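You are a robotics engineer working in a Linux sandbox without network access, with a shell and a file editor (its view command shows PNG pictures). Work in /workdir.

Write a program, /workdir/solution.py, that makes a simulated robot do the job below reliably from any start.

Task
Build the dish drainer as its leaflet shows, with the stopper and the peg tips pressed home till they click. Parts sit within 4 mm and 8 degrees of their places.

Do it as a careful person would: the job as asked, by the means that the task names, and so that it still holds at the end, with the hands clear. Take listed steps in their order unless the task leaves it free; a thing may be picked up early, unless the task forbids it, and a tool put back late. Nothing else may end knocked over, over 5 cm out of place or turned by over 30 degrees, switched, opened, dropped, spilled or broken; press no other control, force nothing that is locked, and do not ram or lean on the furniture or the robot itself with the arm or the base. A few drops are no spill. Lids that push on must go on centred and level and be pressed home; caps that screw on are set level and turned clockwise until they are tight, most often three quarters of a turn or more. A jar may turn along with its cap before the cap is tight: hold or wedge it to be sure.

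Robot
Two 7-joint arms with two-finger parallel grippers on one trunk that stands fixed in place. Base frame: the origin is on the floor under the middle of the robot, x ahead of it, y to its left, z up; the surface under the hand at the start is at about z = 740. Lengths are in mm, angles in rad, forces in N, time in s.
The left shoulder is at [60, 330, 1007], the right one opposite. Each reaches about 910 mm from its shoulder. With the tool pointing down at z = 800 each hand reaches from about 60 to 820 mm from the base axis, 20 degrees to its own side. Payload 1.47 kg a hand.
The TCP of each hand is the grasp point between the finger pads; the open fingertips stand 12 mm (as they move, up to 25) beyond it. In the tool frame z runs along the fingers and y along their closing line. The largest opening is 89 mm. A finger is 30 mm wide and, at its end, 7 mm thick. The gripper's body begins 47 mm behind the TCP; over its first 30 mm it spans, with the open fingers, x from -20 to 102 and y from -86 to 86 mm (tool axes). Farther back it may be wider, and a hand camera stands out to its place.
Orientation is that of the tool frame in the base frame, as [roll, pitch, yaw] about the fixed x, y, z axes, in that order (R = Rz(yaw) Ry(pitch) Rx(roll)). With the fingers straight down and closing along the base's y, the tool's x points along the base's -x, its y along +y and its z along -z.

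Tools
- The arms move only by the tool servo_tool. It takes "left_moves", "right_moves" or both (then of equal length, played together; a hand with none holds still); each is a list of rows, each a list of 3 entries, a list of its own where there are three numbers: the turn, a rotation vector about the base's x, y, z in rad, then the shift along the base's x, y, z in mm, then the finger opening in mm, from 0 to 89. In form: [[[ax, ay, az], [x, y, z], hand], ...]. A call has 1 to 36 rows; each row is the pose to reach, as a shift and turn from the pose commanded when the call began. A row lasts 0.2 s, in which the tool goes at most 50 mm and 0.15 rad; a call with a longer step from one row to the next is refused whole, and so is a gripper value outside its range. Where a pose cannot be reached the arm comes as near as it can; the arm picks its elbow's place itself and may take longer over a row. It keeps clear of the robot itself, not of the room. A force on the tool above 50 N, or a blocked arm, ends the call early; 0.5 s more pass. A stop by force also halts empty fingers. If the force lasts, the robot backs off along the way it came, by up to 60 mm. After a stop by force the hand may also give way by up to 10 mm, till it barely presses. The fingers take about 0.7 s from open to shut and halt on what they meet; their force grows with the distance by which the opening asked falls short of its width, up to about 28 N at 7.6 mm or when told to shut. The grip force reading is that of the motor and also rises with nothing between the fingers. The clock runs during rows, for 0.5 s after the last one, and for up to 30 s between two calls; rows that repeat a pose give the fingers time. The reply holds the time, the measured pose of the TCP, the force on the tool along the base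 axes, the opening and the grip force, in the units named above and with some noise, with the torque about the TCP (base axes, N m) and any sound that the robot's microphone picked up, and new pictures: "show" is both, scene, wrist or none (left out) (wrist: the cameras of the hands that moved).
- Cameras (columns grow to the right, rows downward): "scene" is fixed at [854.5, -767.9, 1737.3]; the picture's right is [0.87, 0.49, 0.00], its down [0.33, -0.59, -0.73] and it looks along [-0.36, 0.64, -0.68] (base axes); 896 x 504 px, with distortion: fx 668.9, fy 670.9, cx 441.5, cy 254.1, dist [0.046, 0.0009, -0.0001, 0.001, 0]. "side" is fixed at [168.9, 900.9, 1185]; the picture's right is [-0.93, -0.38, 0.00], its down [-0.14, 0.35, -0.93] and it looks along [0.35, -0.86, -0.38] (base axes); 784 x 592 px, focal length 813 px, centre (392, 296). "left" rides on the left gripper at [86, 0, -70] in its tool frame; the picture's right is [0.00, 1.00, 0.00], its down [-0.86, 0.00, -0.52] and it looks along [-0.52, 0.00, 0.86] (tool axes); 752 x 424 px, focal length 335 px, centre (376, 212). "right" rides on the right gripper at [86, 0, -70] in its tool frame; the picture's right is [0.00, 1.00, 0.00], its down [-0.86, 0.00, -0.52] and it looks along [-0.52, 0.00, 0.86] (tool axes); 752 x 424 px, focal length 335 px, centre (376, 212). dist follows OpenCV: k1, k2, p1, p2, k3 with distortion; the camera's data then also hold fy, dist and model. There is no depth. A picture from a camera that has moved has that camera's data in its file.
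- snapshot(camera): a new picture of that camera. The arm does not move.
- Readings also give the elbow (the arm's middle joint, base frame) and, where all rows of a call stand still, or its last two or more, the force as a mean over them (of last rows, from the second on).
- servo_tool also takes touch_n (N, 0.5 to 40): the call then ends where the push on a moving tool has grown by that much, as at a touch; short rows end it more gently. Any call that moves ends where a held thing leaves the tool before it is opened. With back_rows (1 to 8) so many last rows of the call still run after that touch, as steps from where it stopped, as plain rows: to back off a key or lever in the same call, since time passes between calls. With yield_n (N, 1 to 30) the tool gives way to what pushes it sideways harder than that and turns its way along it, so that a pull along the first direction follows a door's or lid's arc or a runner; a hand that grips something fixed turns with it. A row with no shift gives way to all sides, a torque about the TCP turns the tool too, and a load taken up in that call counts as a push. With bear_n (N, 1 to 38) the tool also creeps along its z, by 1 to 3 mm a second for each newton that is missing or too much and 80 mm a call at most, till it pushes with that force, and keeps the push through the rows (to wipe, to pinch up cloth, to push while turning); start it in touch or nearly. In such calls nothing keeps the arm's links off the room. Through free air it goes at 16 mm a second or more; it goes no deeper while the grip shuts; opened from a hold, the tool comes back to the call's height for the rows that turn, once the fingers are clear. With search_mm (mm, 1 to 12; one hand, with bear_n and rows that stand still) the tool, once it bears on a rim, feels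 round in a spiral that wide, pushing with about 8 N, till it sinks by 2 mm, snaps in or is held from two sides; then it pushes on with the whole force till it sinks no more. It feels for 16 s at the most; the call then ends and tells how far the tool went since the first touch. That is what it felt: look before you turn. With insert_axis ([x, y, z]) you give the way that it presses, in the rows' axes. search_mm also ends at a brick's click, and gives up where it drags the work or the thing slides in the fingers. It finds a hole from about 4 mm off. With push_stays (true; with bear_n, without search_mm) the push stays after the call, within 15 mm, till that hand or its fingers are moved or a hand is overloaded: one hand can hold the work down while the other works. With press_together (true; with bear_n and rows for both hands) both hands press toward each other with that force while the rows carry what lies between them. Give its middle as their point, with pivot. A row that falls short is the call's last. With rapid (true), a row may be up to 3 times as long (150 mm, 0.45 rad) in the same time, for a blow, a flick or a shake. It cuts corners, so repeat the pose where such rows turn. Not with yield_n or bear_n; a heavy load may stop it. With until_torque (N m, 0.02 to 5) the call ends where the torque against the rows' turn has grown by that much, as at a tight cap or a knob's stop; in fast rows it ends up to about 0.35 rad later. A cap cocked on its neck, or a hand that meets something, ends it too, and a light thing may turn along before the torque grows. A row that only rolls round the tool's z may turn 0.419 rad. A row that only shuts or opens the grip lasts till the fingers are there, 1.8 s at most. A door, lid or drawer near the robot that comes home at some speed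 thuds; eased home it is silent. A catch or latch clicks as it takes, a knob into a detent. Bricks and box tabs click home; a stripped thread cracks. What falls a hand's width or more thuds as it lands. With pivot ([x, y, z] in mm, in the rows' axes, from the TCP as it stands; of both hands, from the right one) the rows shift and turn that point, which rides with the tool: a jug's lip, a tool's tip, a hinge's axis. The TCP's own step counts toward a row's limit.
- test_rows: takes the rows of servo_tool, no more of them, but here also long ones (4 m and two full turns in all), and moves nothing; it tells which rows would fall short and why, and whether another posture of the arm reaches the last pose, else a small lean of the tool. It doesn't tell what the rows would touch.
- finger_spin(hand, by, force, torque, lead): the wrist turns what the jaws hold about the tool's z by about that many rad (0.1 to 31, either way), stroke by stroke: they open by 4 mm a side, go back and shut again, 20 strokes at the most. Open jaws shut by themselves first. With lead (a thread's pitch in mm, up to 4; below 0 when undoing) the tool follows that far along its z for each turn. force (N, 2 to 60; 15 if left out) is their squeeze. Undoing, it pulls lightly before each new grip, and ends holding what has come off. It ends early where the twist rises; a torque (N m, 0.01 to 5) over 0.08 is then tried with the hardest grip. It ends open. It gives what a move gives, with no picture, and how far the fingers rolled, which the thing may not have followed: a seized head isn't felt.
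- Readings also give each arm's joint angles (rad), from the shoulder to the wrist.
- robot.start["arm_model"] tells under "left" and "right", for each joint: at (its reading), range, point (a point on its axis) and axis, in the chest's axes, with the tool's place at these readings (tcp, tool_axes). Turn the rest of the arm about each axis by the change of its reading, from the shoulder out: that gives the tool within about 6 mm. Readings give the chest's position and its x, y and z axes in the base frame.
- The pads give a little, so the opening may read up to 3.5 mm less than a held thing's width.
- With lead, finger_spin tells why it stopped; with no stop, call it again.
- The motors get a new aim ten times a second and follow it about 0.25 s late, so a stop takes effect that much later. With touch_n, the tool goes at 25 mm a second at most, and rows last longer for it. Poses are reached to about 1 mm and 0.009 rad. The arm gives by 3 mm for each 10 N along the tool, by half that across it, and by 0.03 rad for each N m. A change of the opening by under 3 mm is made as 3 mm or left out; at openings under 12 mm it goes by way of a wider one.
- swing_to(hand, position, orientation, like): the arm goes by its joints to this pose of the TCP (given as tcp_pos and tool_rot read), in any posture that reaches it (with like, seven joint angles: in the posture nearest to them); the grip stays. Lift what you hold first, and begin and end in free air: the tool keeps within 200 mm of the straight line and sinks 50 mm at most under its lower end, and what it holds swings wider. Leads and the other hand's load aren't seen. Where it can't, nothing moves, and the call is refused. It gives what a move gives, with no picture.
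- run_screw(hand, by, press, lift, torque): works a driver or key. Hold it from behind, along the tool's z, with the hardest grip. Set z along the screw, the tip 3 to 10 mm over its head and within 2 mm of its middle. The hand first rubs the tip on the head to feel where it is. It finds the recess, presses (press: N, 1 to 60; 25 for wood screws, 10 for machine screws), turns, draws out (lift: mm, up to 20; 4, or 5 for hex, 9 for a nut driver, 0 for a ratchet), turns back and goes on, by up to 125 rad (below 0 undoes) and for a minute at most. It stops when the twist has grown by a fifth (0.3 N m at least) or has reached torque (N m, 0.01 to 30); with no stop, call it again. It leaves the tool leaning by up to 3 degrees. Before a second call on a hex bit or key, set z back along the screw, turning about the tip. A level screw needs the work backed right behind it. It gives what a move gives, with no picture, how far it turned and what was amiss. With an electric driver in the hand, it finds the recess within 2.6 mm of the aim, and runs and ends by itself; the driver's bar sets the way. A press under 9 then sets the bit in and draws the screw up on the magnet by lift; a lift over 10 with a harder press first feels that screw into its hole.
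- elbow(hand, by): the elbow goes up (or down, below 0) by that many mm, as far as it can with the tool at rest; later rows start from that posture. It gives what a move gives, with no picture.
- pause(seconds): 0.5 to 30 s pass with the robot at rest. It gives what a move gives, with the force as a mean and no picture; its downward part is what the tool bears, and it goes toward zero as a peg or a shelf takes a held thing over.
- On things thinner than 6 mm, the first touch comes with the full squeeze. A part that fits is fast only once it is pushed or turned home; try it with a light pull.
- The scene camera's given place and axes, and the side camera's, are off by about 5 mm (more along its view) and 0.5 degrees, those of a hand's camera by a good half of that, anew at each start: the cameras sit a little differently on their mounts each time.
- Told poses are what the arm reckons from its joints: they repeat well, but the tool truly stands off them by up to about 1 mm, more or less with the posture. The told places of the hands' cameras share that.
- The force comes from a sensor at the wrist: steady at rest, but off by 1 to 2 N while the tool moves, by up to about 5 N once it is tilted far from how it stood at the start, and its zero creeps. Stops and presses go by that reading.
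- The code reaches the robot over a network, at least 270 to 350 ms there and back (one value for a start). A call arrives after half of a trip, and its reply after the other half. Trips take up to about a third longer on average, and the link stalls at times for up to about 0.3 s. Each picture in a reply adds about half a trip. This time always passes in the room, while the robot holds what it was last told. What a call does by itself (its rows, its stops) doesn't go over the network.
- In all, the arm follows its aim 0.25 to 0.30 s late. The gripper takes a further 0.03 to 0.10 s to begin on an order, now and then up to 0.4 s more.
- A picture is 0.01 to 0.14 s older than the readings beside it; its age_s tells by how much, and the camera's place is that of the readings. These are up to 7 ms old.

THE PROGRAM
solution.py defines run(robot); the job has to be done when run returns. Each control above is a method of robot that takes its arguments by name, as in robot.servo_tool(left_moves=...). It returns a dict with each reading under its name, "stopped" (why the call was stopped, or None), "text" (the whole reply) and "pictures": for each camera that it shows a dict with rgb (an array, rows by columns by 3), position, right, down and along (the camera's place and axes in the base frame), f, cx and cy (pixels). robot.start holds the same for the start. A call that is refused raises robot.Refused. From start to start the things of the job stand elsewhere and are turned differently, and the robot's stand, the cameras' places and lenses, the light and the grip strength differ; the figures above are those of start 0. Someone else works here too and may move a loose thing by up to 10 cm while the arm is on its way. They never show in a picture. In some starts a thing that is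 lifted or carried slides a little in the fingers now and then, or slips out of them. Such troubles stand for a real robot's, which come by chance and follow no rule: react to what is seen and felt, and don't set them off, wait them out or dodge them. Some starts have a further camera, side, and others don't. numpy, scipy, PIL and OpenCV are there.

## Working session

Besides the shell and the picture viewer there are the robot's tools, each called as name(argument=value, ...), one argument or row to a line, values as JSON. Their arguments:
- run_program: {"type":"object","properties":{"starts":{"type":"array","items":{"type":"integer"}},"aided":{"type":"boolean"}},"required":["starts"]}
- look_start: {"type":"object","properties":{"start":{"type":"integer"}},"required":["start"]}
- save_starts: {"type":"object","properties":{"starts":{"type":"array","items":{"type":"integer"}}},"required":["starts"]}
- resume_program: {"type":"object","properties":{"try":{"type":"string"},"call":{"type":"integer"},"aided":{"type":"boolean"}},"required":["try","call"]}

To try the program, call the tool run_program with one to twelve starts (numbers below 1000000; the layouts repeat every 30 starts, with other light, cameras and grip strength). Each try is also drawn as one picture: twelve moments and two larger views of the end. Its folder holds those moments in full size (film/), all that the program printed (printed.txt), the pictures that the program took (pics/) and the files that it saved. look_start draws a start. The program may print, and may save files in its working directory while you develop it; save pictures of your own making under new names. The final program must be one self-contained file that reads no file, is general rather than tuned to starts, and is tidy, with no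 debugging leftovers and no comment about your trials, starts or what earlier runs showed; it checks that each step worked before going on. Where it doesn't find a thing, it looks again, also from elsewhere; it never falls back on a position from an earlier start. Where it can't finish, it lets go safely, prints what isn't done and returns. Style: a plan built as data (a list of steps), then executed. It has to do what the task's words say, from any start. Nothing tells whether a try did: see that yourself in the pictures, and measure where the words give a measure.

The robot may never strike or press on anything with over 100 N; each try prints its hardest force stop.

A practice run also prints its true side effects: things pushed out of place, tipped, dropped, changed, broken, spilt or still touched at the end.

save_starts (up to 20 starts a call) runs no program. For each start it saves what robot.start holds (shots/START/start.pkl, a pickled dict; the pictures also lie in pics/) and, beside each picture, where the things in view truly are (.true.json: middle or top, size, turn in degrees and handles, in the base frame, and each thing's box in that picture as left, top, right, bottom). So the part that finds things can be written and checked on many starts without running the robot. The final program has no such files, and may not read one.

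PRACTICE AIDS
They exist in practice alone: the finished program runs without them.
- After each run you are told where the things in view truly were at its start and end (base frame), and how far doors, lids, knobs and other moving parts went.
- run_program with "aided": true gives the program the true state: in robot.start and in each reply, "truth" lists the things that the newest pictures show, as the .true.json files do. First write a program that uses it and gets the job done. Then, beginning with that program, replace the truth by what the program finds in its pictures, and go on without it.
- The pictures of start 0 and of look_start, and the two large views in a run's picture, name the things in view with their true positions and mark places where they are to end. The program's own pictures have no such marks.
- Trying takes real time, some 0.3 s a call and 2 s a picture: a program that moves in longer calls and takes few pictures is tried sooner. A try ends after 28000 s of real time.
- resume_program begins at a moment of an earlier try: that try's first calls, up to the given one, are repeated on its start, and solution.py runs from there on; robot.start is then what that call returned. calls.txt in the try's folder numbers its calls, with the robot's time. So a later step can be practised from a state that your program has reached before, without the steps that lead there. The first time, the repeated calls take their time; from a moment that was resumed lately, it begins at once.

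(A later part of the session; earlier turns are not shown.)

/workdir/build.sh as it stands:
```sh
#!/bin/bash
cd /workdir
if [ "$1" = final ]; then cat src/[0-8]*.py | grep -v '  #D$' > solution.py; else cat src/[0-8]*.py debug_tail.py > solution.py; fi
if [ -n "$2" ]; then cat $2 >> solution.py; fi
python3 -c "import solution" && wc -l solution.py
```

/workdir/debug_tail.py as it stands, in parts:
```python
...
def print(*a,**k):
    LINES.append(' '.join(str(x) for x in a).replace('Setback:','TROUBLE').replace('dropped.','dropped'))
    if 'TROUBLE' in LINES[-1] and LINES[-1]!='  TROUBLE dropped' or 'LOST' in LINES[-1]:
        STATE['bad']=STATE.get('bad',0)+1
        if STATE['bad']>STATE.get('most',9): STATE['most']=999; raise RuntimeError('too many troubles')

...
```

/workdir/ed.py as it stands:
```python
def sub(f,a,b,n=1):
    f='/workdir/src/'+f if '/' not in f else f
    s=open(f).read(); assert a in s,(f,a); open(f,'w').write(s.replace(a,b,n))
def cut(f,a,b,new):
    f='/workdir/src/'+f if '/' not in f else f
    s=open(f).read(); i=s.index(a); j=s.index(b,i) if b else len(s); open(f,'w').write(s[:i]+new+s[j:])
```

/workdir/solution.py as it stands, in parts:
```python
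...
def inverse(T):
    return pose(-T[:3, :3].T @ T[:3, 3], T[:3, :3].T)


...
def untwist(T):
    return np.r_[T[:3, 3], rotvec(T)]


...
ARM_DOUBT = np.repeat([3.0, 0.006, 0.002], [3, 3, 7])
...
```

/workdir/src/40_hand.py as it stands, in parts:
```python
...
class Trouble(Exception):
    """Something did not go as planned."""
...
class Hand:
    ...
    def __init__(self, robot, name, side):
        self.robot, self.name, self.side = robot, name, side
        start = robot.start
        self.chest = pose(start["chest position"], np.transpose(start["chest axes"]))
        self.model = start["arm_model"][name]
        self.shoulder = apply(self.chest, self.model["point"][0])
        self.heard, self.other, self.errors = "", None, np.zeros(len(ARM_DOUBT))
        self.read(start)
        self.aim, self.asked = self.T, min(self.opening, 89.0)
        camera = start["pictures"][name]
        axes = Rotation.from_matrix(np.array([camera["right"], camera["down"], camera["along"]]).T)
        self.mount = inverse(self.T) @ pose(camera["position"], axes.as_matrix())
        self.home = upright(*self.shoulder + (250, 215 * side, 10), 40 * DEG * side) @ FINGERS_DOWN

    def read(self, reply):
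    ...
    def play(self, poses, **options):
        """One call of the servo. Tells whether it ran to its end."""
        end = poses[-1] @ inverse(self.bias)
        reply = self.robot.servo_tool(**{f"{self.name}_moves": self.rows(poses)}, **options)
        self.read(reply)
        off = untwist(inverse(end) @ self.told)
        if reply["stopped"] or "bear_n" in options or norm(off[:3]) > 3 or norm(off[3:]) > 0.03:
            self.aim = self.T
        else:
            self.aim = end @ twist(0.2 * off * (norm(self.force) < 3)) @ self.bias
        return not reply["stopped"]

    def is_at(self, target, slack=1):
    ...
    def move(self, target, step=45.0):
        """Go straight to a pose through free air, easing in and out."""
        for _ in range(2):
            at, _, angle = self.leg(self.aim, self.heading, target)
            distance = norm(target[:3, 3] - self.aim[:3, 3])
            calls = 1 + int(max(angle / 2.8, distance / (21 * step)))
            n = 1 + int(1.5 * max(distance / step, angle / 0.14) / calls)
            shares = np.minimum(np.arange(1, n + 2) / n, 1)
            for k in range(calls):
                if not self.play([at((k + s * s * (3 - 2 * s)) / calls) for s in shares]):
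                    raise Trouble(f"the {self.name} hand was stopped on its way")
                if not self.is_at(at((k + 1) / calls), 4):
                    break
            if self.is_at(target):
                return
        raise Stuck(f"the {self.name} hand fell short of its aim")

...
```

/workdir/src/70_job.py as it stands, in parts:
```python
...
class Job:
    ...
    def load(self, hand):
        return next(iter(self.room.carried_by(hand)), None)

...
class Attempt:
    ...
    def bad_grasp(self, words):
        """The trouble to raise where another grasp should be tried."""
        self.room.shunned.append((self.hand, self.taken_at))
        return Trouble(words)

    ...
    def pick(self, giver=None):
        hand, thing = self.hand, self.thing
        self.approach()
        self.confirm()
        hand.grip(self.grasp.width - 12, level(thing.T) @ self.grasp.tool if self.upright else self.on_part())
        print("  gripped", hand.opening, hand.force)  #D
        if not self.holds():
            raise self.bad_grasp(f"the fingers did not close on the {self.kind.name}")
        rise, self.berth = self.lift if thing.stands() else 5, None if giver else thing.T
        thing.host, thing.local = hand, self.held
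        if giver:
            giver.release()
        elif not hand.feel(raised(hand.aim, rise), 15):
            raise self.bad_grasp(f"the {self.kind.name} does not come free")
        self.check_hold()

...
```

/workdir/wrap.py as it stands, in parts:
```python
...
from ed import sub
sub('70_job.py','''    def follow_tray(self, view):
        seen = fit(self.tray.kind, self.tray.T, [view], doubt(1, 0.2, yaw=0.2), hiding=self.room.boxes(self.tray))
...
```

run_program(
  starts=[89,90,91,92,93,94],
)

```text
start 89: the program ran to its end; ended at 1252 s after 635 calls; force stops 0; side effects: none; picture: runs/052_start89/film.png
truly, at the start (base frame, mm): bamboo rail middle [395.0, 292.0, 750.0], turned -85.0 degrees; bamboo rail middle [390.0, 43.0, 750.0], turned -81.0 degrees; plate hoop middle [512.0, 425.0, 794.0], turned -4.0 degrees; plate hoop middle [548.0, 423.0, 794.0], turned -4.0 degrees; plate hoop middle [584.0, 420.0, 794.0], turned -4.0 degrees; plate hoop middle [620.0, 417.0, 794.0], turned -4.0 degrees; plate hoop middle [656.0, 414.0, 794.0], turned -4.0 degrees; plate hoop middle [692.0, 412.0, 794.0], turned -4.0 degrees; glass peg middle [645.0, -255.0, 801.0], turned 89.0 degrees; glass peg middle [600.0, -254.0, 801.0], turned 89.0 degrees; glass peg middle [555.0, -254.0, 801.0], turned 89.0 degrees; cream cutlery holder middle [501.0, -129.0, 790.0], turned -94.0 degrees; divider middle [689.0, -255.0, 800.0], turned -91.0 degrees; divider middle [734.0, -256.0, 800.0], turned -91.0 degrees; peg tip middle [327.0, 201.0, 750.0], turned 114.0 degrees; peg tip middle [386.0, -109.0, 750.0], turned 154.0 degrees
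truly, at the end (base frame, mm): bamboo rail middle [502.0, 183.0, 755.0], turned -90.0 degrees; bamboo rail middle [602.0, 183.0, 755.0], turned -90.0 degrees; plate hoop middle [551.0, 255.0, 795.0], turned -90.0 degrees; plate hoop middle [552.0, 226.0, 795.0], turned -90.0 degrees; plate hoop middle [552.0, 197.0, 795.0], turned -90.0 degrees; plate hoop middle [552.0, 169.0, 795.0], turned -90.0 degrees; plate hoop middle [551.0, 140.0, 795.0], turned -90.0 degrees; plate hoop middle [552.0, 110.0, 795.0], turned -90.0 degrees; glass peg middle [480.0, 40.0, 802.0], turned 117.0 degrees; glass peg middle [552.0, 40.0, 802.0], turned 134.0 degrees; glass peg middle [624.0, 40.0, 802.0], turned 137.0 degrees; cream cutlery holder middle [594.0, -27.0, 795.0], turned -90.0 degrees; divider middle [612.0, -27.0, 805.0], turned -90.0 degrees; divider middle [577.0, -26.0, 805.0], turned -90.0 degrees; peg tip middle [624.0, 40.0, 858.0], turned 49.0 degrees; peg tip middle [552.0, 40.0, 858.0], turned 121.0 degrees
stopper in the drain
rail 1 on its pins
rail 2 on its pins
hoop 1 in the rails
hoop 2 in the rails
hoop 3 in the rails
hoop 4 in the rails
hoop 5 in the rails
hoop 6 in the rails
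cutlery holder in its seat
divider 1 in the holder
divider 2 in the holder
peg 1 in its socket
peg 2 in its socket
peg 3 in its socket
tip 1 on its peg
  Setback: the tip is not where it was.
tip 1 on its peg
tip 2 on its peg
tip 3 on its peg
The dish drainer is built.

start 90: the program ran to its end; ended at 1641 s after 777 calls; force stops 0; side effects: none; picture: runs/052_start90/film.png
truly, at the start (base frame, mm): bamboo rail middle [284.0, 254.0, 750.0], turned -93.0 degrees; bamboo rail middle [276.0, -55.0, 750.0], turned -104.0 degrees; plate hoop middle [405.0, 379.0, 794.0], turned 4.0 degrees; plate hoop middle [441.0, 381.0, 794.0], turned 4.0 degrees; plate hoop middle [477.0, 384.0, 794.0], turned 4.0 degrees; plate hoop middle [513.0, 387.0, 794.0], turned 4.0 degrees; plate hoop middle [549.0, 389.0, 794.0], turned 4.0 degrees; plate hoop middle [585.0, 392.0, 794.0], turned 4.0 degrees; glass peg middle [485.0, -259.0, 801.0], turned 93.0 degrees; glass peg middle [440.0, -261.0, 801.0], turned 93.0 degrees; glass peg middle [395.0, -264.0, 801.0], turned 93.0 degrees; cream cutlery holder middle [502.0, -124.0, 790.0], turned -109.0 degrees; divider middle [529.0, -257.0, 800.0], turned -87.0 degrees; divider middle [574.0, -255.0, 800.0], turned -87.0 degrees; peg tip middle [358.0, -327.0, 750.0], turned -158.0 degrees; peg tip middle [360.0, -154.0, 750.0], turned -176.0 degrees
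truly, at the end (base frame, mm): bamboo rail middle [402.0, 182.0, 755.0], turned -90.0 degrees; bamboo rail middle [502.0, 182.0, 755.0], turned -90.0 degrees; plate hoop middle [452.0, 254.0, 795.0], turned -90.0 degrees; plate hoop middle [451.0, 225.0, 795.0], turned -90.0 degrees; plate hoop middle [452.0, 196.0, 795.0], turned -90.0 degrees; plate hoop middle [452.0, 167.0, 795.0], turned -90.0 degrees; plate hoop middle [451.0, 139.0, 795.0], turned -90.0 degrees; plate hoop middle [451.0, 110.0, 795.0], turned -90.0 degrees; glass peg middle [380.0, 40.0, 802.0], turned 148.0 degrees; glass peg middle [452.0, 40.0, 802.0], turned 166.0 degrees; glass peg middle [524.0, 40.0, 802.0], turned 142.0 degrees; cream cutlery holder middle [494.0, -26.0, 795.0], turned -90.0 degrees; divider middle [512.0, -26.0, 805.0], turned -90.0 degrees; divider middle [476.0, -26.0, 805.0], turned -90.0 degrees; peg tip middle [524.0, 40.0, 858.0], turned 178.0 degrees; peg tip middle [452.0, 40.0, 858.0], turned 166.0 degrees
stopper in the drain
rail 1 on its pins
rail 2 on its pins
  Setback: the right hand was stopped on its way.
rail 2 on its pins
  Setback: the fingers met something.
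rail 2 on its pins
hoop 1 in the rails
hoop 2 in the rails
hoop 3 in the rails
hoop 4 in the rails
hoop 5 in the rails
hoop 6 in the rails
cutlery holder in its seat
divider 1 in the holder
divider 2 in the holder
peg 1 in its socket
peg 2 in its socket
peg 3 in its socket
tip 1 on its peg
tip 2 on its peg
tip 3 on its peg
The dish drainer is built.

start 91: the program ran to its end; ended at 1094 s after 569 calls; force stops 0; side effects: none; picture: runs/052_start91/film.png
truly, at the start (base frame, mm): bamboo rail middle [334.0, 241.0, 750.0], turned -107.0 degrees; bamboo rail middle [316.0, -30.0, 750.0], turned -95.0 degrees; plate hoop middle [446.0, 374.0, 794.0], turned -9.0 degrees; plate hoop middle [482.0, 368.0, 794.0], turned -9.0 degrees; plate hoop middle [517.0, 362.0, 794.0], turned -9.0 degrees; plate hoop middle [553.0, 356.0, 794.0], turned -9.0 degrees; plate hoop middle [588.0, 351.0, 794.0], turned -9.0 degrees; plate hoop middle [624.0, 345.0, 794.0], turned -9.0 degrees; glass peg middle [531.0, -304.0, 801.0], turned 87.0 degrees; glass peg middle [486.0, -301.0, 801.0], turned 87.0 degrees; glass peg middle [441.0, -299.0, 801.0], turned 87.0 degrees; cream cutlery holder middle [584.0, -199.0, 790.0], turned 91.0 degrees; divider middle [575.0, -306.0, 800.0], turned -93.0 degrees; divider middle [619.0, -309.0, 800.0], turned -93.0 degrees; peg tip middle [319.0, -197.0, 750.0], turned 26.0 degrees; peg tip middle [286.0, -350.0, 750.0], turned -61.0 degrees
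truly, at the end (base frame, mm): bamboo rail middle [453.0, 133.0, 755.0], turned -90.0 degrees; bamboo rail middle [553.0, 132.0, 755.0], turned -90.0 degrees; plate hoop middle [503.0, 206.0, 795.0], turned -90.0 degrees; plate hoop middle [503.0, 177.0, 795.0], turned -90.0 degrees; plate hoop middle [502.0, 147.0, 795.0], turned -90.0 degrees; plate hoop middle [503.0, 119.0, 795.0], turned -90.0 degrees; plate hoop middle [502.0, 90.0, 795.0], turned -90.0 degrees; plate hoop middle [502.0, 61.0, 795.0], turned -90.0 degrees; glass peg middle [430.0, -9.0, 802.0], turned 139.0 degrees; glass peg middle [502.0, -10.0, 802.0], turned 168.0 degrees; glass peg middle [574.0, -9.0, 802.0], turned 134.0 degrees; cream cutlery holder middle [545.0, -76.0, 795.0], turned 90.0 degrees; divider middle [563.0, -76.0, 805.0], turned -90.0 degrees; divider middle [527.0, -77.0, 805.0], turned -89.0 degrees; peg tip middle [502.0, -10.0, 858.0], turned 0.0 degrees; peg tip middle [574.0, -9.0, 858.0], turned 13.0 degrees
stopper in the drain
rail 1 on its pins
rail 2 on its pins
hoop 1 in the rails
hoop 2 in the rails
hoop 3 in the rails
hoop 4 in the rails
hoop 5 in the rails
hoop 6 in the rails
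cutlery holder in its seat
divider 1 in the holder
divider 2 in the holder
peg 1 in its socket
peg 2 in its socket
peg 3 in its socket
tip 1 on its peg
tip 2 on its peg
tip 3 on its peg
The dish drainer is built.

start 92: the program ran to its end; ended at 1384 s after 679 calls; force stops 0; side effects: none; picture: runs/052_start92/film.png
truly, at the start (base frame, mm): bamboo rail middle [323.0, 164.0, 750.0], turned -78.0 degrees; bamboo rail middle [357.0, -245.0, 750.0], turned -179.0 degrees; plate hoop middle [453.0, 264.0, 794.0], turned -8.0 degrees; plate hoop middle [489.0, 259.0, 794.0], turned -8.0 degrees; plate hoop middle [525.0, 254.0, 794.0], turned -8.0 degrees; plate hoop middle [560.0, 249.0, 794.0], turned -8.0 degrees; plate hoop middle [596.0, 244.0, 794.0], turned -8.0 degrees; plate hoop middle [632.0, 239.0, 794.0], turned -8.0 degrees; glass peg middle [510.0, -365.0, 801.0], turned 89.0 degrees; glass peg middle [465.0, -364.0, 801.0], turned 89.0 degrees; glass peg middle [420.0, -363.0, 801.0], turned 89.0 degrees; cream cutlery holder middle [600.0, -275.0, 790.0], turned -88.0 degrees; divider middle [554.0, -366.0, 800.0], turned -91.0 degrees; divider middle [599.0, -368.0, 800.0], turned -91.0 degrees; peg tip middle [316.0, -167.0, 750.0], turned -88.0 degrees; peg tip middle [345.0, -413.0, 750.0], turned -132.0 degrees
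truly, at the end (base frame, mm): bamboo rail middle [452.0, 33.0, 755.0], turned 90.0 degrees; bamboo rail middle [552.0, 32.0, 755.0], turned -90.0 degrees; plate hoop middle [501.0, 105.0, 795.0], turned 90.0 degrees; plate hoop middle [502.0, 76.0, 795.0], turned 90.0 degrees; plate hoop middle [502.0, 47.0, 795.0], turned 90.0 degrees; plate hoop middle [501.0, 18.0, 795.0], turned 90.0 degrees; plate hoop middle [502.0, -11.0, 795.0], turned 89.0 degrees; plate hoop middle [501.0, -39.0, 795.0], turned 90.0 degrees; glass peg middle [430.0, -110.0, 802.0], turned 129.0 degrees; glass peg middle [502.0, -110.0, 802.0], turned 166.0 degrees; glass peg middle [575.0, -110.0, 802.0], turned 161.0 degrees; cream cutlery holder middle [545.0, -175.0, 795.0], turned -90.0 degrees; divider middle [563.0, -175.0, 805.0], turned 90.0 degrees; divider middle [527.0, -176.0, 805.0], turned 90.0 degrees; peg tip middle [575.0, -110.0, 858.0], turned -130.0 degrees; peg tip middle [502.0, -110.0, 858.0], turned -119.0 degrees
stopper in the drain
rail 1 on its pins
  Setback: the rail does not come free.
rail 1 on its pins
rail 2 on its pins
hoop 1 in the rails
hoop 2 in the rails
hoop 3 in the rails
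hoop 4 in the rails
hoop 5 in the rails
hoop 6 in the rails
cutlery holder in its seat
divider 1 in the holder
divider 2 in the holder
peg 1 in its socket
peg 2 in its socket
peg 3 in its socket
tip 1 on its peg
tip 2 on its peg
tip 3 on its peg
The dish drainer is built.

start 93: the program ran to its end; ended at 1155 s after 583 calls; force stops 0; side effects: none; picture: runs/052_start93/film.png
truly, at the start (base frame, mm): bamboo rail middle [358.0, 226.0, 750.0], turned -86.0 degrees; bamboo rail middle [301.0, -114.0, 750.0], turned -96.0 degrees; plate hoop middle [417.0, 323.0, 794.0], turned -1.0 degrees; plate hoop middle [453.0, 323.0, 794.0], turned -1.0 degrees; plate hoop middle [489.0, 322.0, 794.0], turned -1.0 degrees; plate hoop middle [525.0, 322.0, 794.0], turned -1.0 degrees; plate hoop middle [561.0, 321.0, 794.0], turned -1.0 degrees; plate hoop middle [597.0, 321.0, 794.0], turned -1.0 degrees; glass peg middle [428.0, -337.0, 801.0], turned 93.0 degrees; glass peg middle [383.0, -339.0, 801.0], turned 93.0 degrees; glass peg middle [338.0, -341.0, 801.0], turned 93.0 degrees; cream cutlery holder middle [600.0, -214.0, 790.0], turned -86.0 degrees; divider middle [472.0, -335.0, 800.0], turned -87.0 degrees; divider middle [517.0, -333.0, 800.0], turned -87.0 degrees; peg tip middle [321.0, 62.0, 750.0], turned 133.0 degrees; peg tip middle [375.0, -434.0, 750.0], turned -83.0 degrees
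truly, at the end (base frame, mm): bamboo rail middle [453.0, 83.0, 755.0], turned -90.0 degrees; bamboo rail middle [553.0, 83.0, 755.0], turned -90.0 degrees; plate hoop middle [502.0, 155.0, 795.0], turned 90.0 degrees; plate hoop middle [502.0, 126.0, 795.0], turned 90.0 degrees; plate hoop middle [503.0, 97.0, 795.0], turned 90.0 degrees; plate hoop middle [502.0, 68.0, 795.0], turned 90.0 degrees; plate hoop middle [503.0, 40.0, 795.0], turned 90.0 degrees; plate hoop middle [503.0, 11.0, 795.0], turned 90.0 degrees; glass peg middle [430.0, -60.0, 802.0], turned 120.0 degrees; glass peg middle [502.0, -60.0, 802.0], turned 155.0 degrees; glass peg middle [574.0, -60.0, 802.0], turned 150.0 degrees; cream cutlery holder middle [545.0, -126.0, 795.0], turned -90.0 degrees; divider middle [563.0, -127.0, 805.0], turned 91.0 degrees; divider middle [527.0, -127.0, 805.0], turned 91.0 degrees; peg tip middle [574.0, -60.0, 858.0], turned 73.0 degrees; peg tip middle [502.0, -60.0, 858.0], turned -62.0 degrees
stopper in the drain
rail 1 on its pins
rail 2 on its pins
hoop 1 in the rails
hoop 2 in the rails
hoop 3 in the rails
hoop 4 in the rails
hoop 5 in the rails
hoop 6 in the rails
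cutlery holder in its seat
divider 1 in the holder
divider 2 in the holder
peg 1 in its socket
peg 2 in its socket
peg 3 in its socket
tip 1 on its peg
tip 2 on its peg
tip 3 on its peg
The dish drainer is built.

start 94: the program ran to its end; ended at 1455 s after 713 calls; force stops 0; side effects: none; picture: runs/052_start94/film.png
truly, at the start (base frame, mm): bamboo rail middle [462.0, 273.0, 750.0], turned -76.0 degrees; bamboo rail middle [493.0, -40.0, 750.0], turned 81.0 degrees; plate hoop middle [577.0, 331.0, 794.0], turned 7.0 degrees; plate hoop middle [613.0, 336.0, 794.0], turned 7.0 degrees; plate hoop middle [649.0, 341.0, 794.0], turned 7.0 degrees; plate hoop middle [684.0, 345.0, 794.0], turned 7.0 degrees; plate hoop middle [720.0, 350.0, 794.0], turned 7.0 degrees; plate hoop middle [756.0, 354.0, 794.0], turned 7.0 degrees; glass peg middle [655.0, -301.0, 801.0], turned 99.0 degrees; glass peg middle [611.0, -308.0, 801.0], turned 99.0 degrees; glass peg middle [567.0, -315.0, 801.0], turned 99.0 degrees; cream cutlery holder middle [677.0, -193.0, 790.0], turned -88.0 degrees; divider middle [699.0, -294.0, 800.0], turned -81.0 degrees; divider middle [743.0, -287.0, 800.0], turned -81.0 degrees; peg tip middle [425.0, -266.0, 750.0], turned -171.0 degrees; peg tip middle [849.0, -256.0, 750.0], turned -23.0 degrees
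truly, at the end (base frame, mm): bamboo rail middle [702.0, 133.0, 755.0], turned -90.0 degrees; bamboo rail middle [602.0, 132.0, 755.0], turned 90.0 degrees; plate hoop middle [652.0, 205.0, 795.0], turned 91.0 degrees; plate hoop middle [652.0, 176.0, 795.0], turned 91.0 degrees; plate hoop middle [652.0, 146.0, 795.0], turned 91.0 degrees; plate hoop middle [652.0, 118.0, 795.0], turned 91.0 degrees; plate hoop middle [652.0, 89.0, 795.0], turned 90.0 degrees; plate hoop middle [653.0, 60.0, 795.0], turned 91.0 degrees; glass peg middle [580.0, -9.0, 802.0], turned 118.0 degrees; glass peg middle [652.0, -10.0, 802.0], turned 148.0 degrees; glass peg middle [724.0, -9.0, 802.0], turned 72.0 degrees; cream cutlery holder middle [695.0, -76.0, 795.0], turned -90.0 degrees; divider middle [713.0, -76.0, 805.0], turned -91.0 degrees; divider middle [678.0, -76.0, 805.0], turned -90.0 degrees; peg tip middle [724.0, -9.0, 858.0], turned -117.0 degrees; peg tip middle [652.0, -10.0, 858.0], turned -29.0 degrees
stopper in the drain
rail 1 on its pins
rail 2 on its pins
hoop 1 in the rails
hoop 2 in the rails
hoop 3 in the rails
hoop 4 in the rails
hoop 5 in the rails
hoop 6 in the rails
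cutlery holder in its seat
divider 1 in the holder
divider 2 in the holder
peg 1 in its socket
peg 2 in its socket
peg 3 in its socket
tip 1 on its peg
tip 2 on its peg
  Setback: the right hand was stopped on its way.
tip 2 on its peg
tip 3 on its peg
tip 3 on its peg
The dish drainer is built.
```

```bash
cd /workdir && ls runs/052_start92 runs/052_start92/film | head -30; ls runs/052_start92/pics | tail -12; cat > endm.py <<'EOF'
import sys,glob,cv2,numpy as np
tiles=[]
for d in sorted(glob.glob('runs/%s_*'%sys.argv[1]), key=lambda d:int(d.split('start')[1])):
    p=sorted(glob.glob(d+'/pics/*.png'), key=lambda f:int(f.split('/')[-1].split('_')[0]))
    row=[]
    for f in (p[-4],p[-2],p[-1]):
        im=cv2.imread(f); im=cv2.resize(im[:,96:656],(504,382),interpolation=cv2.INTER_AREA)
        cv2.putText(im,d.split('_')[1],(4,18),0,0.6,(0,255,255),2); row.append(im)
    tiles.append(np.hstack(row))
for k in range(0,len(tiles),3): cv2.imwrite('view/end%d.png'%(k//3),np.vstack(tiles[k:k+3]))
EOF
python3 endm.py 052
```

```text
runs/052_start92:
calls.txt
film
film.png
pics
printed.txt
solution.py

runs/052_start92/film:
00_0s.png
01_35s.png
02_80s.png
03_124s.png
04_205s.png
05_290s.png
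06_488s.png
07_682s.png
08_890s.png
09_1044s.png
10_1223s.png
11_1384s.png
708_right.json
708_right.png
716_right.json
716_right.png
720_right.json
720_right.png
724_right.json
724_right.png
729_right.json
729_right.png
733_right.json
733_right.png
```

View /workdir/view/end0.png

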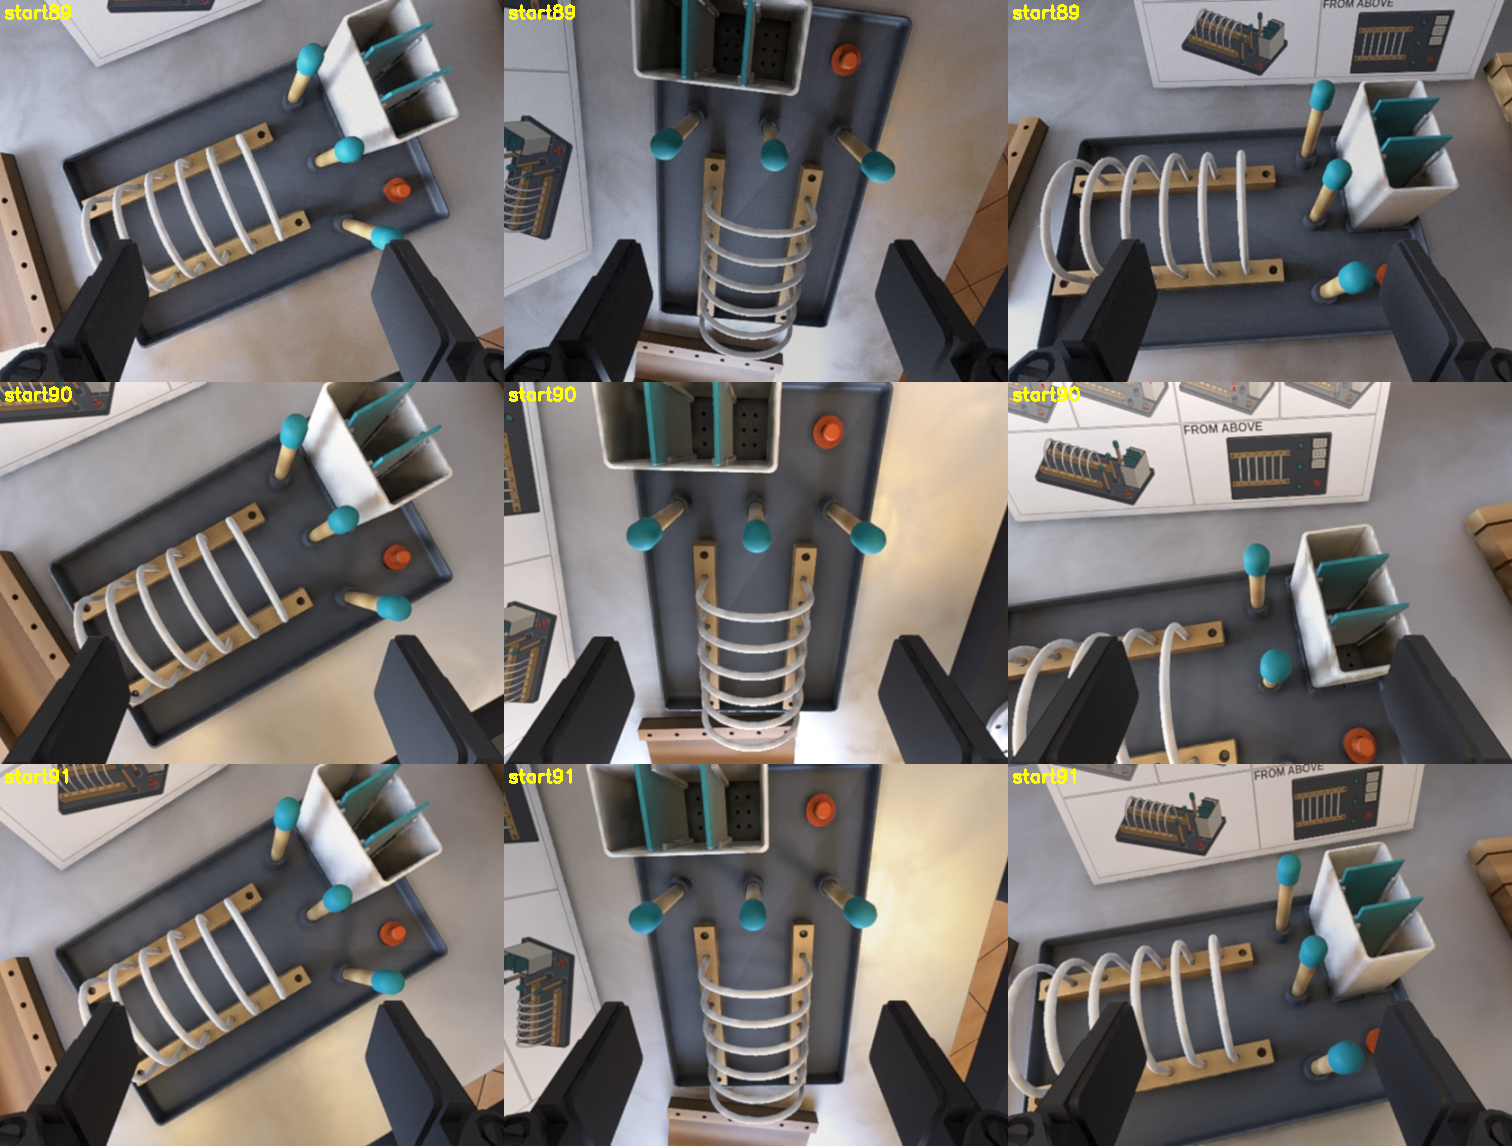

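View /workdir/view/end1.png

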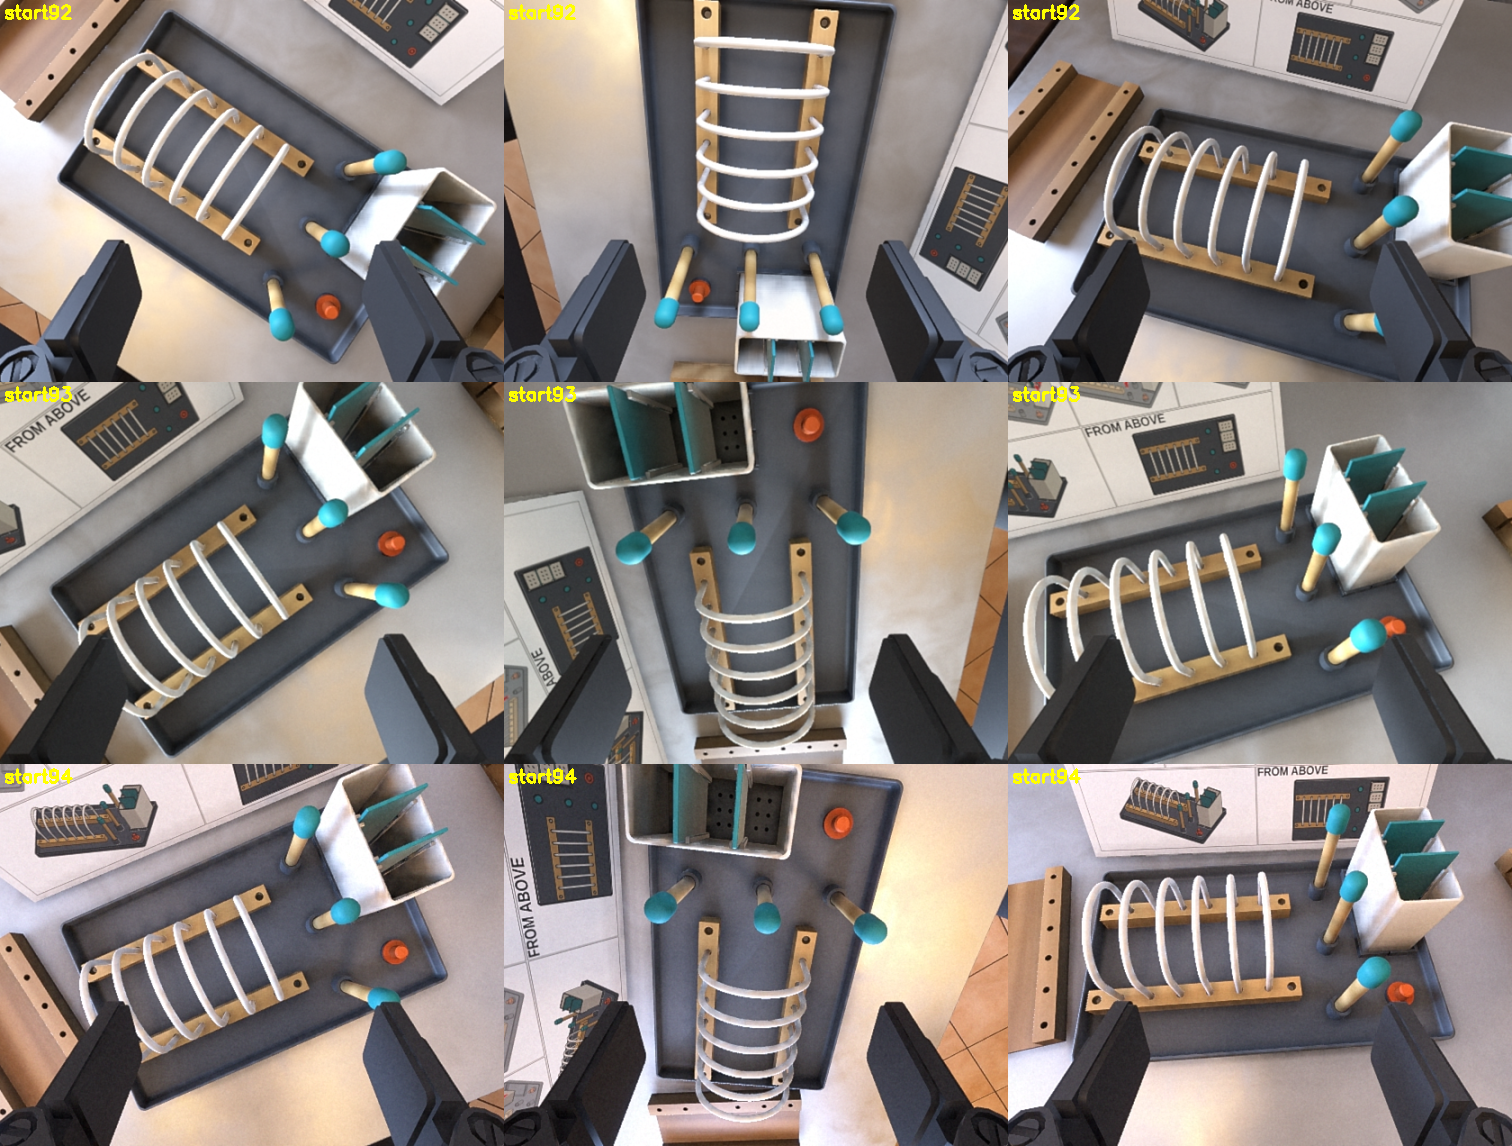

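```bash
cd /workdir && python3 - <<'EOF'
import json,glob
for s in (92,90):
    d='runs/052_start%d'%s
    L=open(d+'/calls.txt').read().split('\n')
    print(s,' '.join(l.split()[0]+':'+l.split()[3][:2] for l in L[50:175] if l and 'snap' in l))
    p=sorted(glob.glob(d+'/pics/*.json'), key=lambda f:int(f.split('/')[-1].split('_')[0]))
    for f in p[16:52]:
        j=json.load(open(f)); print(f.split('/')[-1][:-5],[round(x) for x in j['position']],end='; ')
    print()
EOF
```

```text
92 52:sn 60:sn 64:sn 68:sn 72:sn 80:sn 83:sn 91:sn 93:sn 101:sn 105:sn 108:sn 117:sn 121:sn 125:sn 132:sn 139:sn 143:sn 147:sn 152:sn 160:sn 164:sn 168:sn 173:sn
077_left [391, -144, 1005]; 082_left [514, -60, 1039]; 088_left [594, 103, 1005]; 093_left [391, -2, 1042]; 103_right [434, -276, 867]; 106_right [432, -275, 807]; 115_right [509, -107, 842]; 117_right [519, -97, 820]; 127_right [519, -97, 845]; 131_right [305, 249, 899]; 134_right [306, 249, 839]; 145_right [504, -34, 1080]; 149_right [621, -94, 1052]; 154_right [494, 96, 1053]; 162_right [415, -30, 1051]; 170_left [416, 104, 1090]; 174_left [445, 228, 1061]; 178_left [318, 27, 1061]; 184_left [365, 6, 1061]; 193_left [416, 49, 1044]; 198_left [389, 198, 1020]; 202_left [266, 41, 1020]; 207_left [348, -25, 1019]; 216_right [460, -244, 878]; 219_right [460, -244, 818]; 227_right [552, 136, 860]; 234_left [345, -90, 1021]; 241_right [552, 136, 883]; 246_right [551, 136, 865]; 248_right [551, 136, 844]; 254_right [552, 135, 859]; 260_right [279, 166, 894]; 263_right [278, 166, 835]; 269_right [456, -36, 939]; 275_left [510, 135, 958]; 278_left [534, 82, 943]; 
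90 52:sn 61:sn 65:sn 69:sn 73:sn 81:sn 84:sn 93:sn 95:sn 103:sn 110:sn 113:sn 120:sn 126:sn 131:sn 136:sn 138:sn 144:sn 151:sn 154:sn 169:sn 173:sn
079_left [362, -20, 1005]; 084_left [468, 86, 1038]; 089_left [517, 259, 1005]; 094_left [428, 55, 1041]; 104_left [289, -398, 921]; 107_left [288, -397, 861]; 118_left [429, -64, 897]; 120_left [439, -76, 874]; 129_left [441, -76, 900]; 138_left [254, -138, 899]; 141_left [255, -138, 838]; 149_left [501, 96, 882]; 156_right [270, 120, 1022]; 161_left [501, 96, 904]; 167_left [501, 97, 894]; 169_left [501, 97, 872]; 175_left [501, 97, 890]; 183_right [288, 340, 901]; 187_right [289, 341, 840]; 203_left [452, 116, 1081]; 207_left [564, 184, 1053]; 211_left [454, -17, 1052]; 215_left [427, 54, 1052]; 223_left [448, 168, 1090]; 227_left [484, 282, 1062]; 231_left [393, 64, 1062]; 236_left [426, 72, 1060]; 244_left [483, 180, 1045]; 248_left [391, 317, 1023]; 253_left [323, 130, 1022]; 258_left [433, 77, 1020]; 266_right [313, 328, 901]; 277_left [451, 116, 1081]; 282_left [565, 184, 1054]; 286_left [455, -18, 1053]; 290_left [427, 54, 1051]; 
```

```bash
cd /workdir && cat > mm.py <<'EOF'
import sys,cv2,numpy as np
t=[]
for a in sys.argv[1:]:
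    r,ns=a.split(':')
    for n in ns.split(','):
        im=cv2.resize(cv2.imread('runs/%s/pics/%s.png'%(r,n)),(500,282),interpolation=cv2.INTER_AREA); cv2.putText(im,r[4:]+' '+n,(4,16),0,0.5,(0,255,255),2); t.append(im)
while len(t)%3: t.append(t[0]*0)
cv2.imwrite('view/m.png',np.vstack([np.hstack(t[k:k+3]) for k in range(0,len(t),3)]))
EOF
python3 mm.py 052_start92:134_right,145_right,170_left 052_start90:187_right,203_left,244_left,266_right,277_left,290_left
```

```text
(no output)
```

View /workdir/view/m.png

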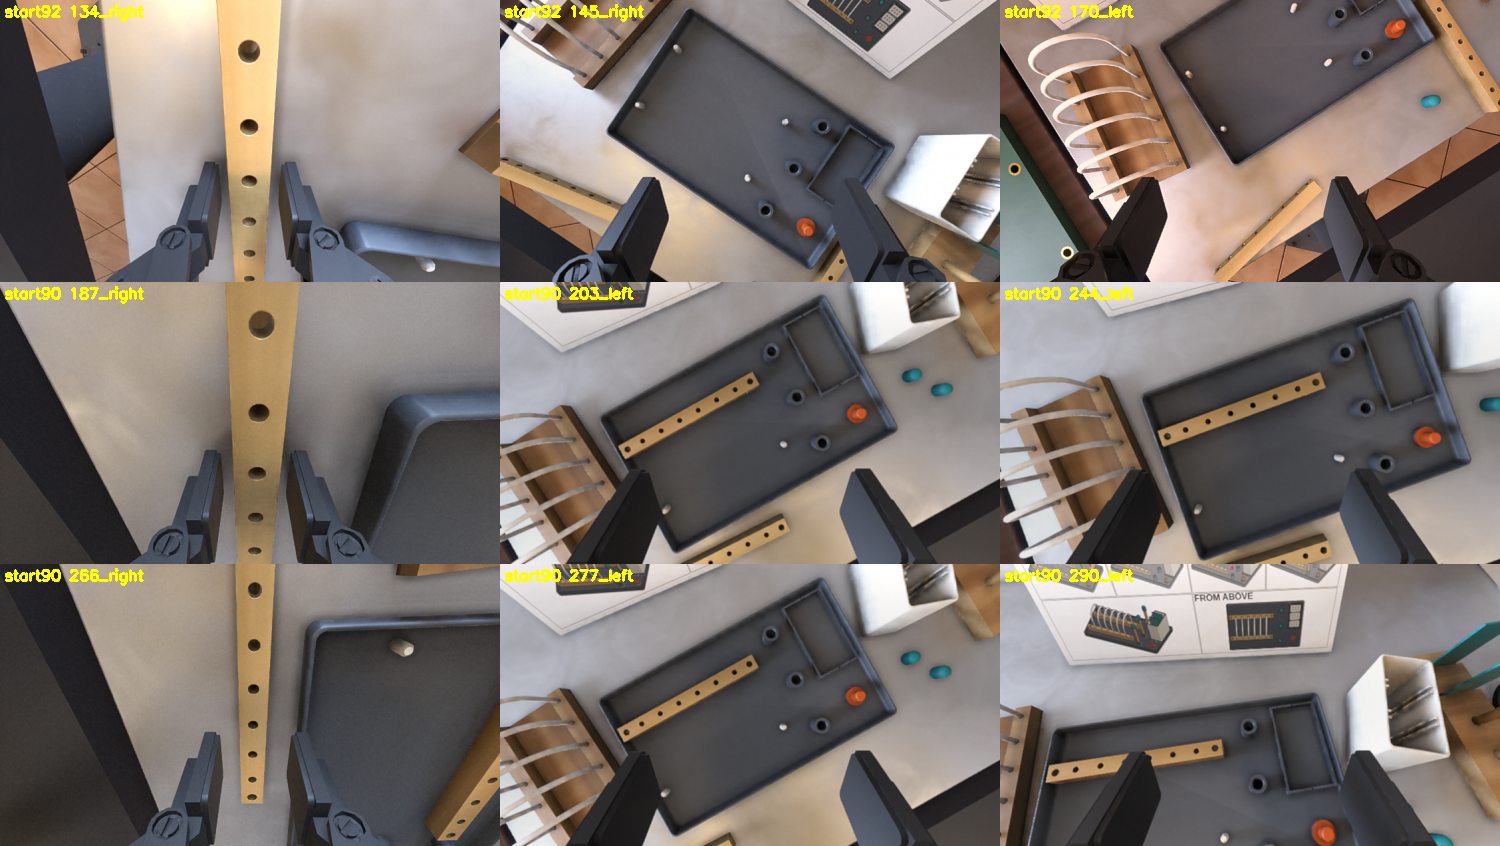

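```bash
cd /workdir && cat > e.py <<'EOF'
from ed import *
sub('40_hand.py', '''        self.heard, self.other, self.errors = "", None, np.zeros(len(ARM_DOUBT))
''', '''        self.heard, self.stopped, self.other, self.errors = "", None, None, np.zeros(len(ARM_DOUBT))
''')
sub('40_hand.py', '''        self.read(reply)
        off = untwist(inverse(end) @ self.told)
        if reply["stopped"] or "bear_n" in options''', '''        self.read(reply)
        self.stopped, off = reply["stopped"], untwist(inverse(end) @ self.told)
        if self.stopped or "bear_n" in options''')
sub('40_hand.py', '''        return not reply["stopped"]
''', '''        return not self.stopped
''')
sub('40_hand.py', '''raise Trouble(f"the {self.name} hand was stopped on its way")''', '''raise Trouble(f"the move was {self.stopped}")''')
sub('70_job.py', '''raise self.bad_grasp(f"the {self.kind.name} does not come free")''', '''raise self.bad_grasp(f"the lift was {hand.stopped}")''')
EOF
python3 e.py && ./build.sh final && awk 'length>120' solution.py | wc -l && diff final_v2.py solution.py; cp solution.py final_v3.py; grep -h 'STOP' runs/050*/out.txt | sed 's/.*STOP: //; s/[0-9.]\+/N/g' | sort | uniq -c
```

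```text
2280 solution.py
0
973c973
<         self.heard, self.other, self.errors = "", None, np.zeros(len(ARM_DOUBT))
---
>         self.heard, self.stopped, self.other, self.errors = "", None, None, np.zeros(len(ARM_DOUBT))
1081,1082c1081,1082
<         off = untwist(inverse(end) @ self.told)
<         if reply["stopped"] or "bear_n" in options or norm(off[:3]) > 3 or norm(off[3:]) > 0.03:
---
>         self.stopped, off = reply["stopped"], untwist(inverse(end) @ self.told)
>         if self.stopped or "bear_n" in options or norm(off[:3]) > 3 or norm(off[3:]) > 0.03:
1086c1086
<         return not reply["stopped"]
---
>         return not self.stopped
1102c1102
<                     raise Trouble(f"the {self.name} hand was stopped on its way")
---
>                     raise Trouble(f"the move was {self.stopped}")
2075c2075
<             raise self.bad_grasp(f"the {self.kind.name} does not come free")
---
>             raise self.bad_grasp(f"the lift was {hand.stopped}")
      3 stopped in row N (left hand): the held thing left the tool; the commanded pose is now the measured one
      2 stopped in row N (right hand): the held thing left the tool; the commanded pose is now the measured one
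```

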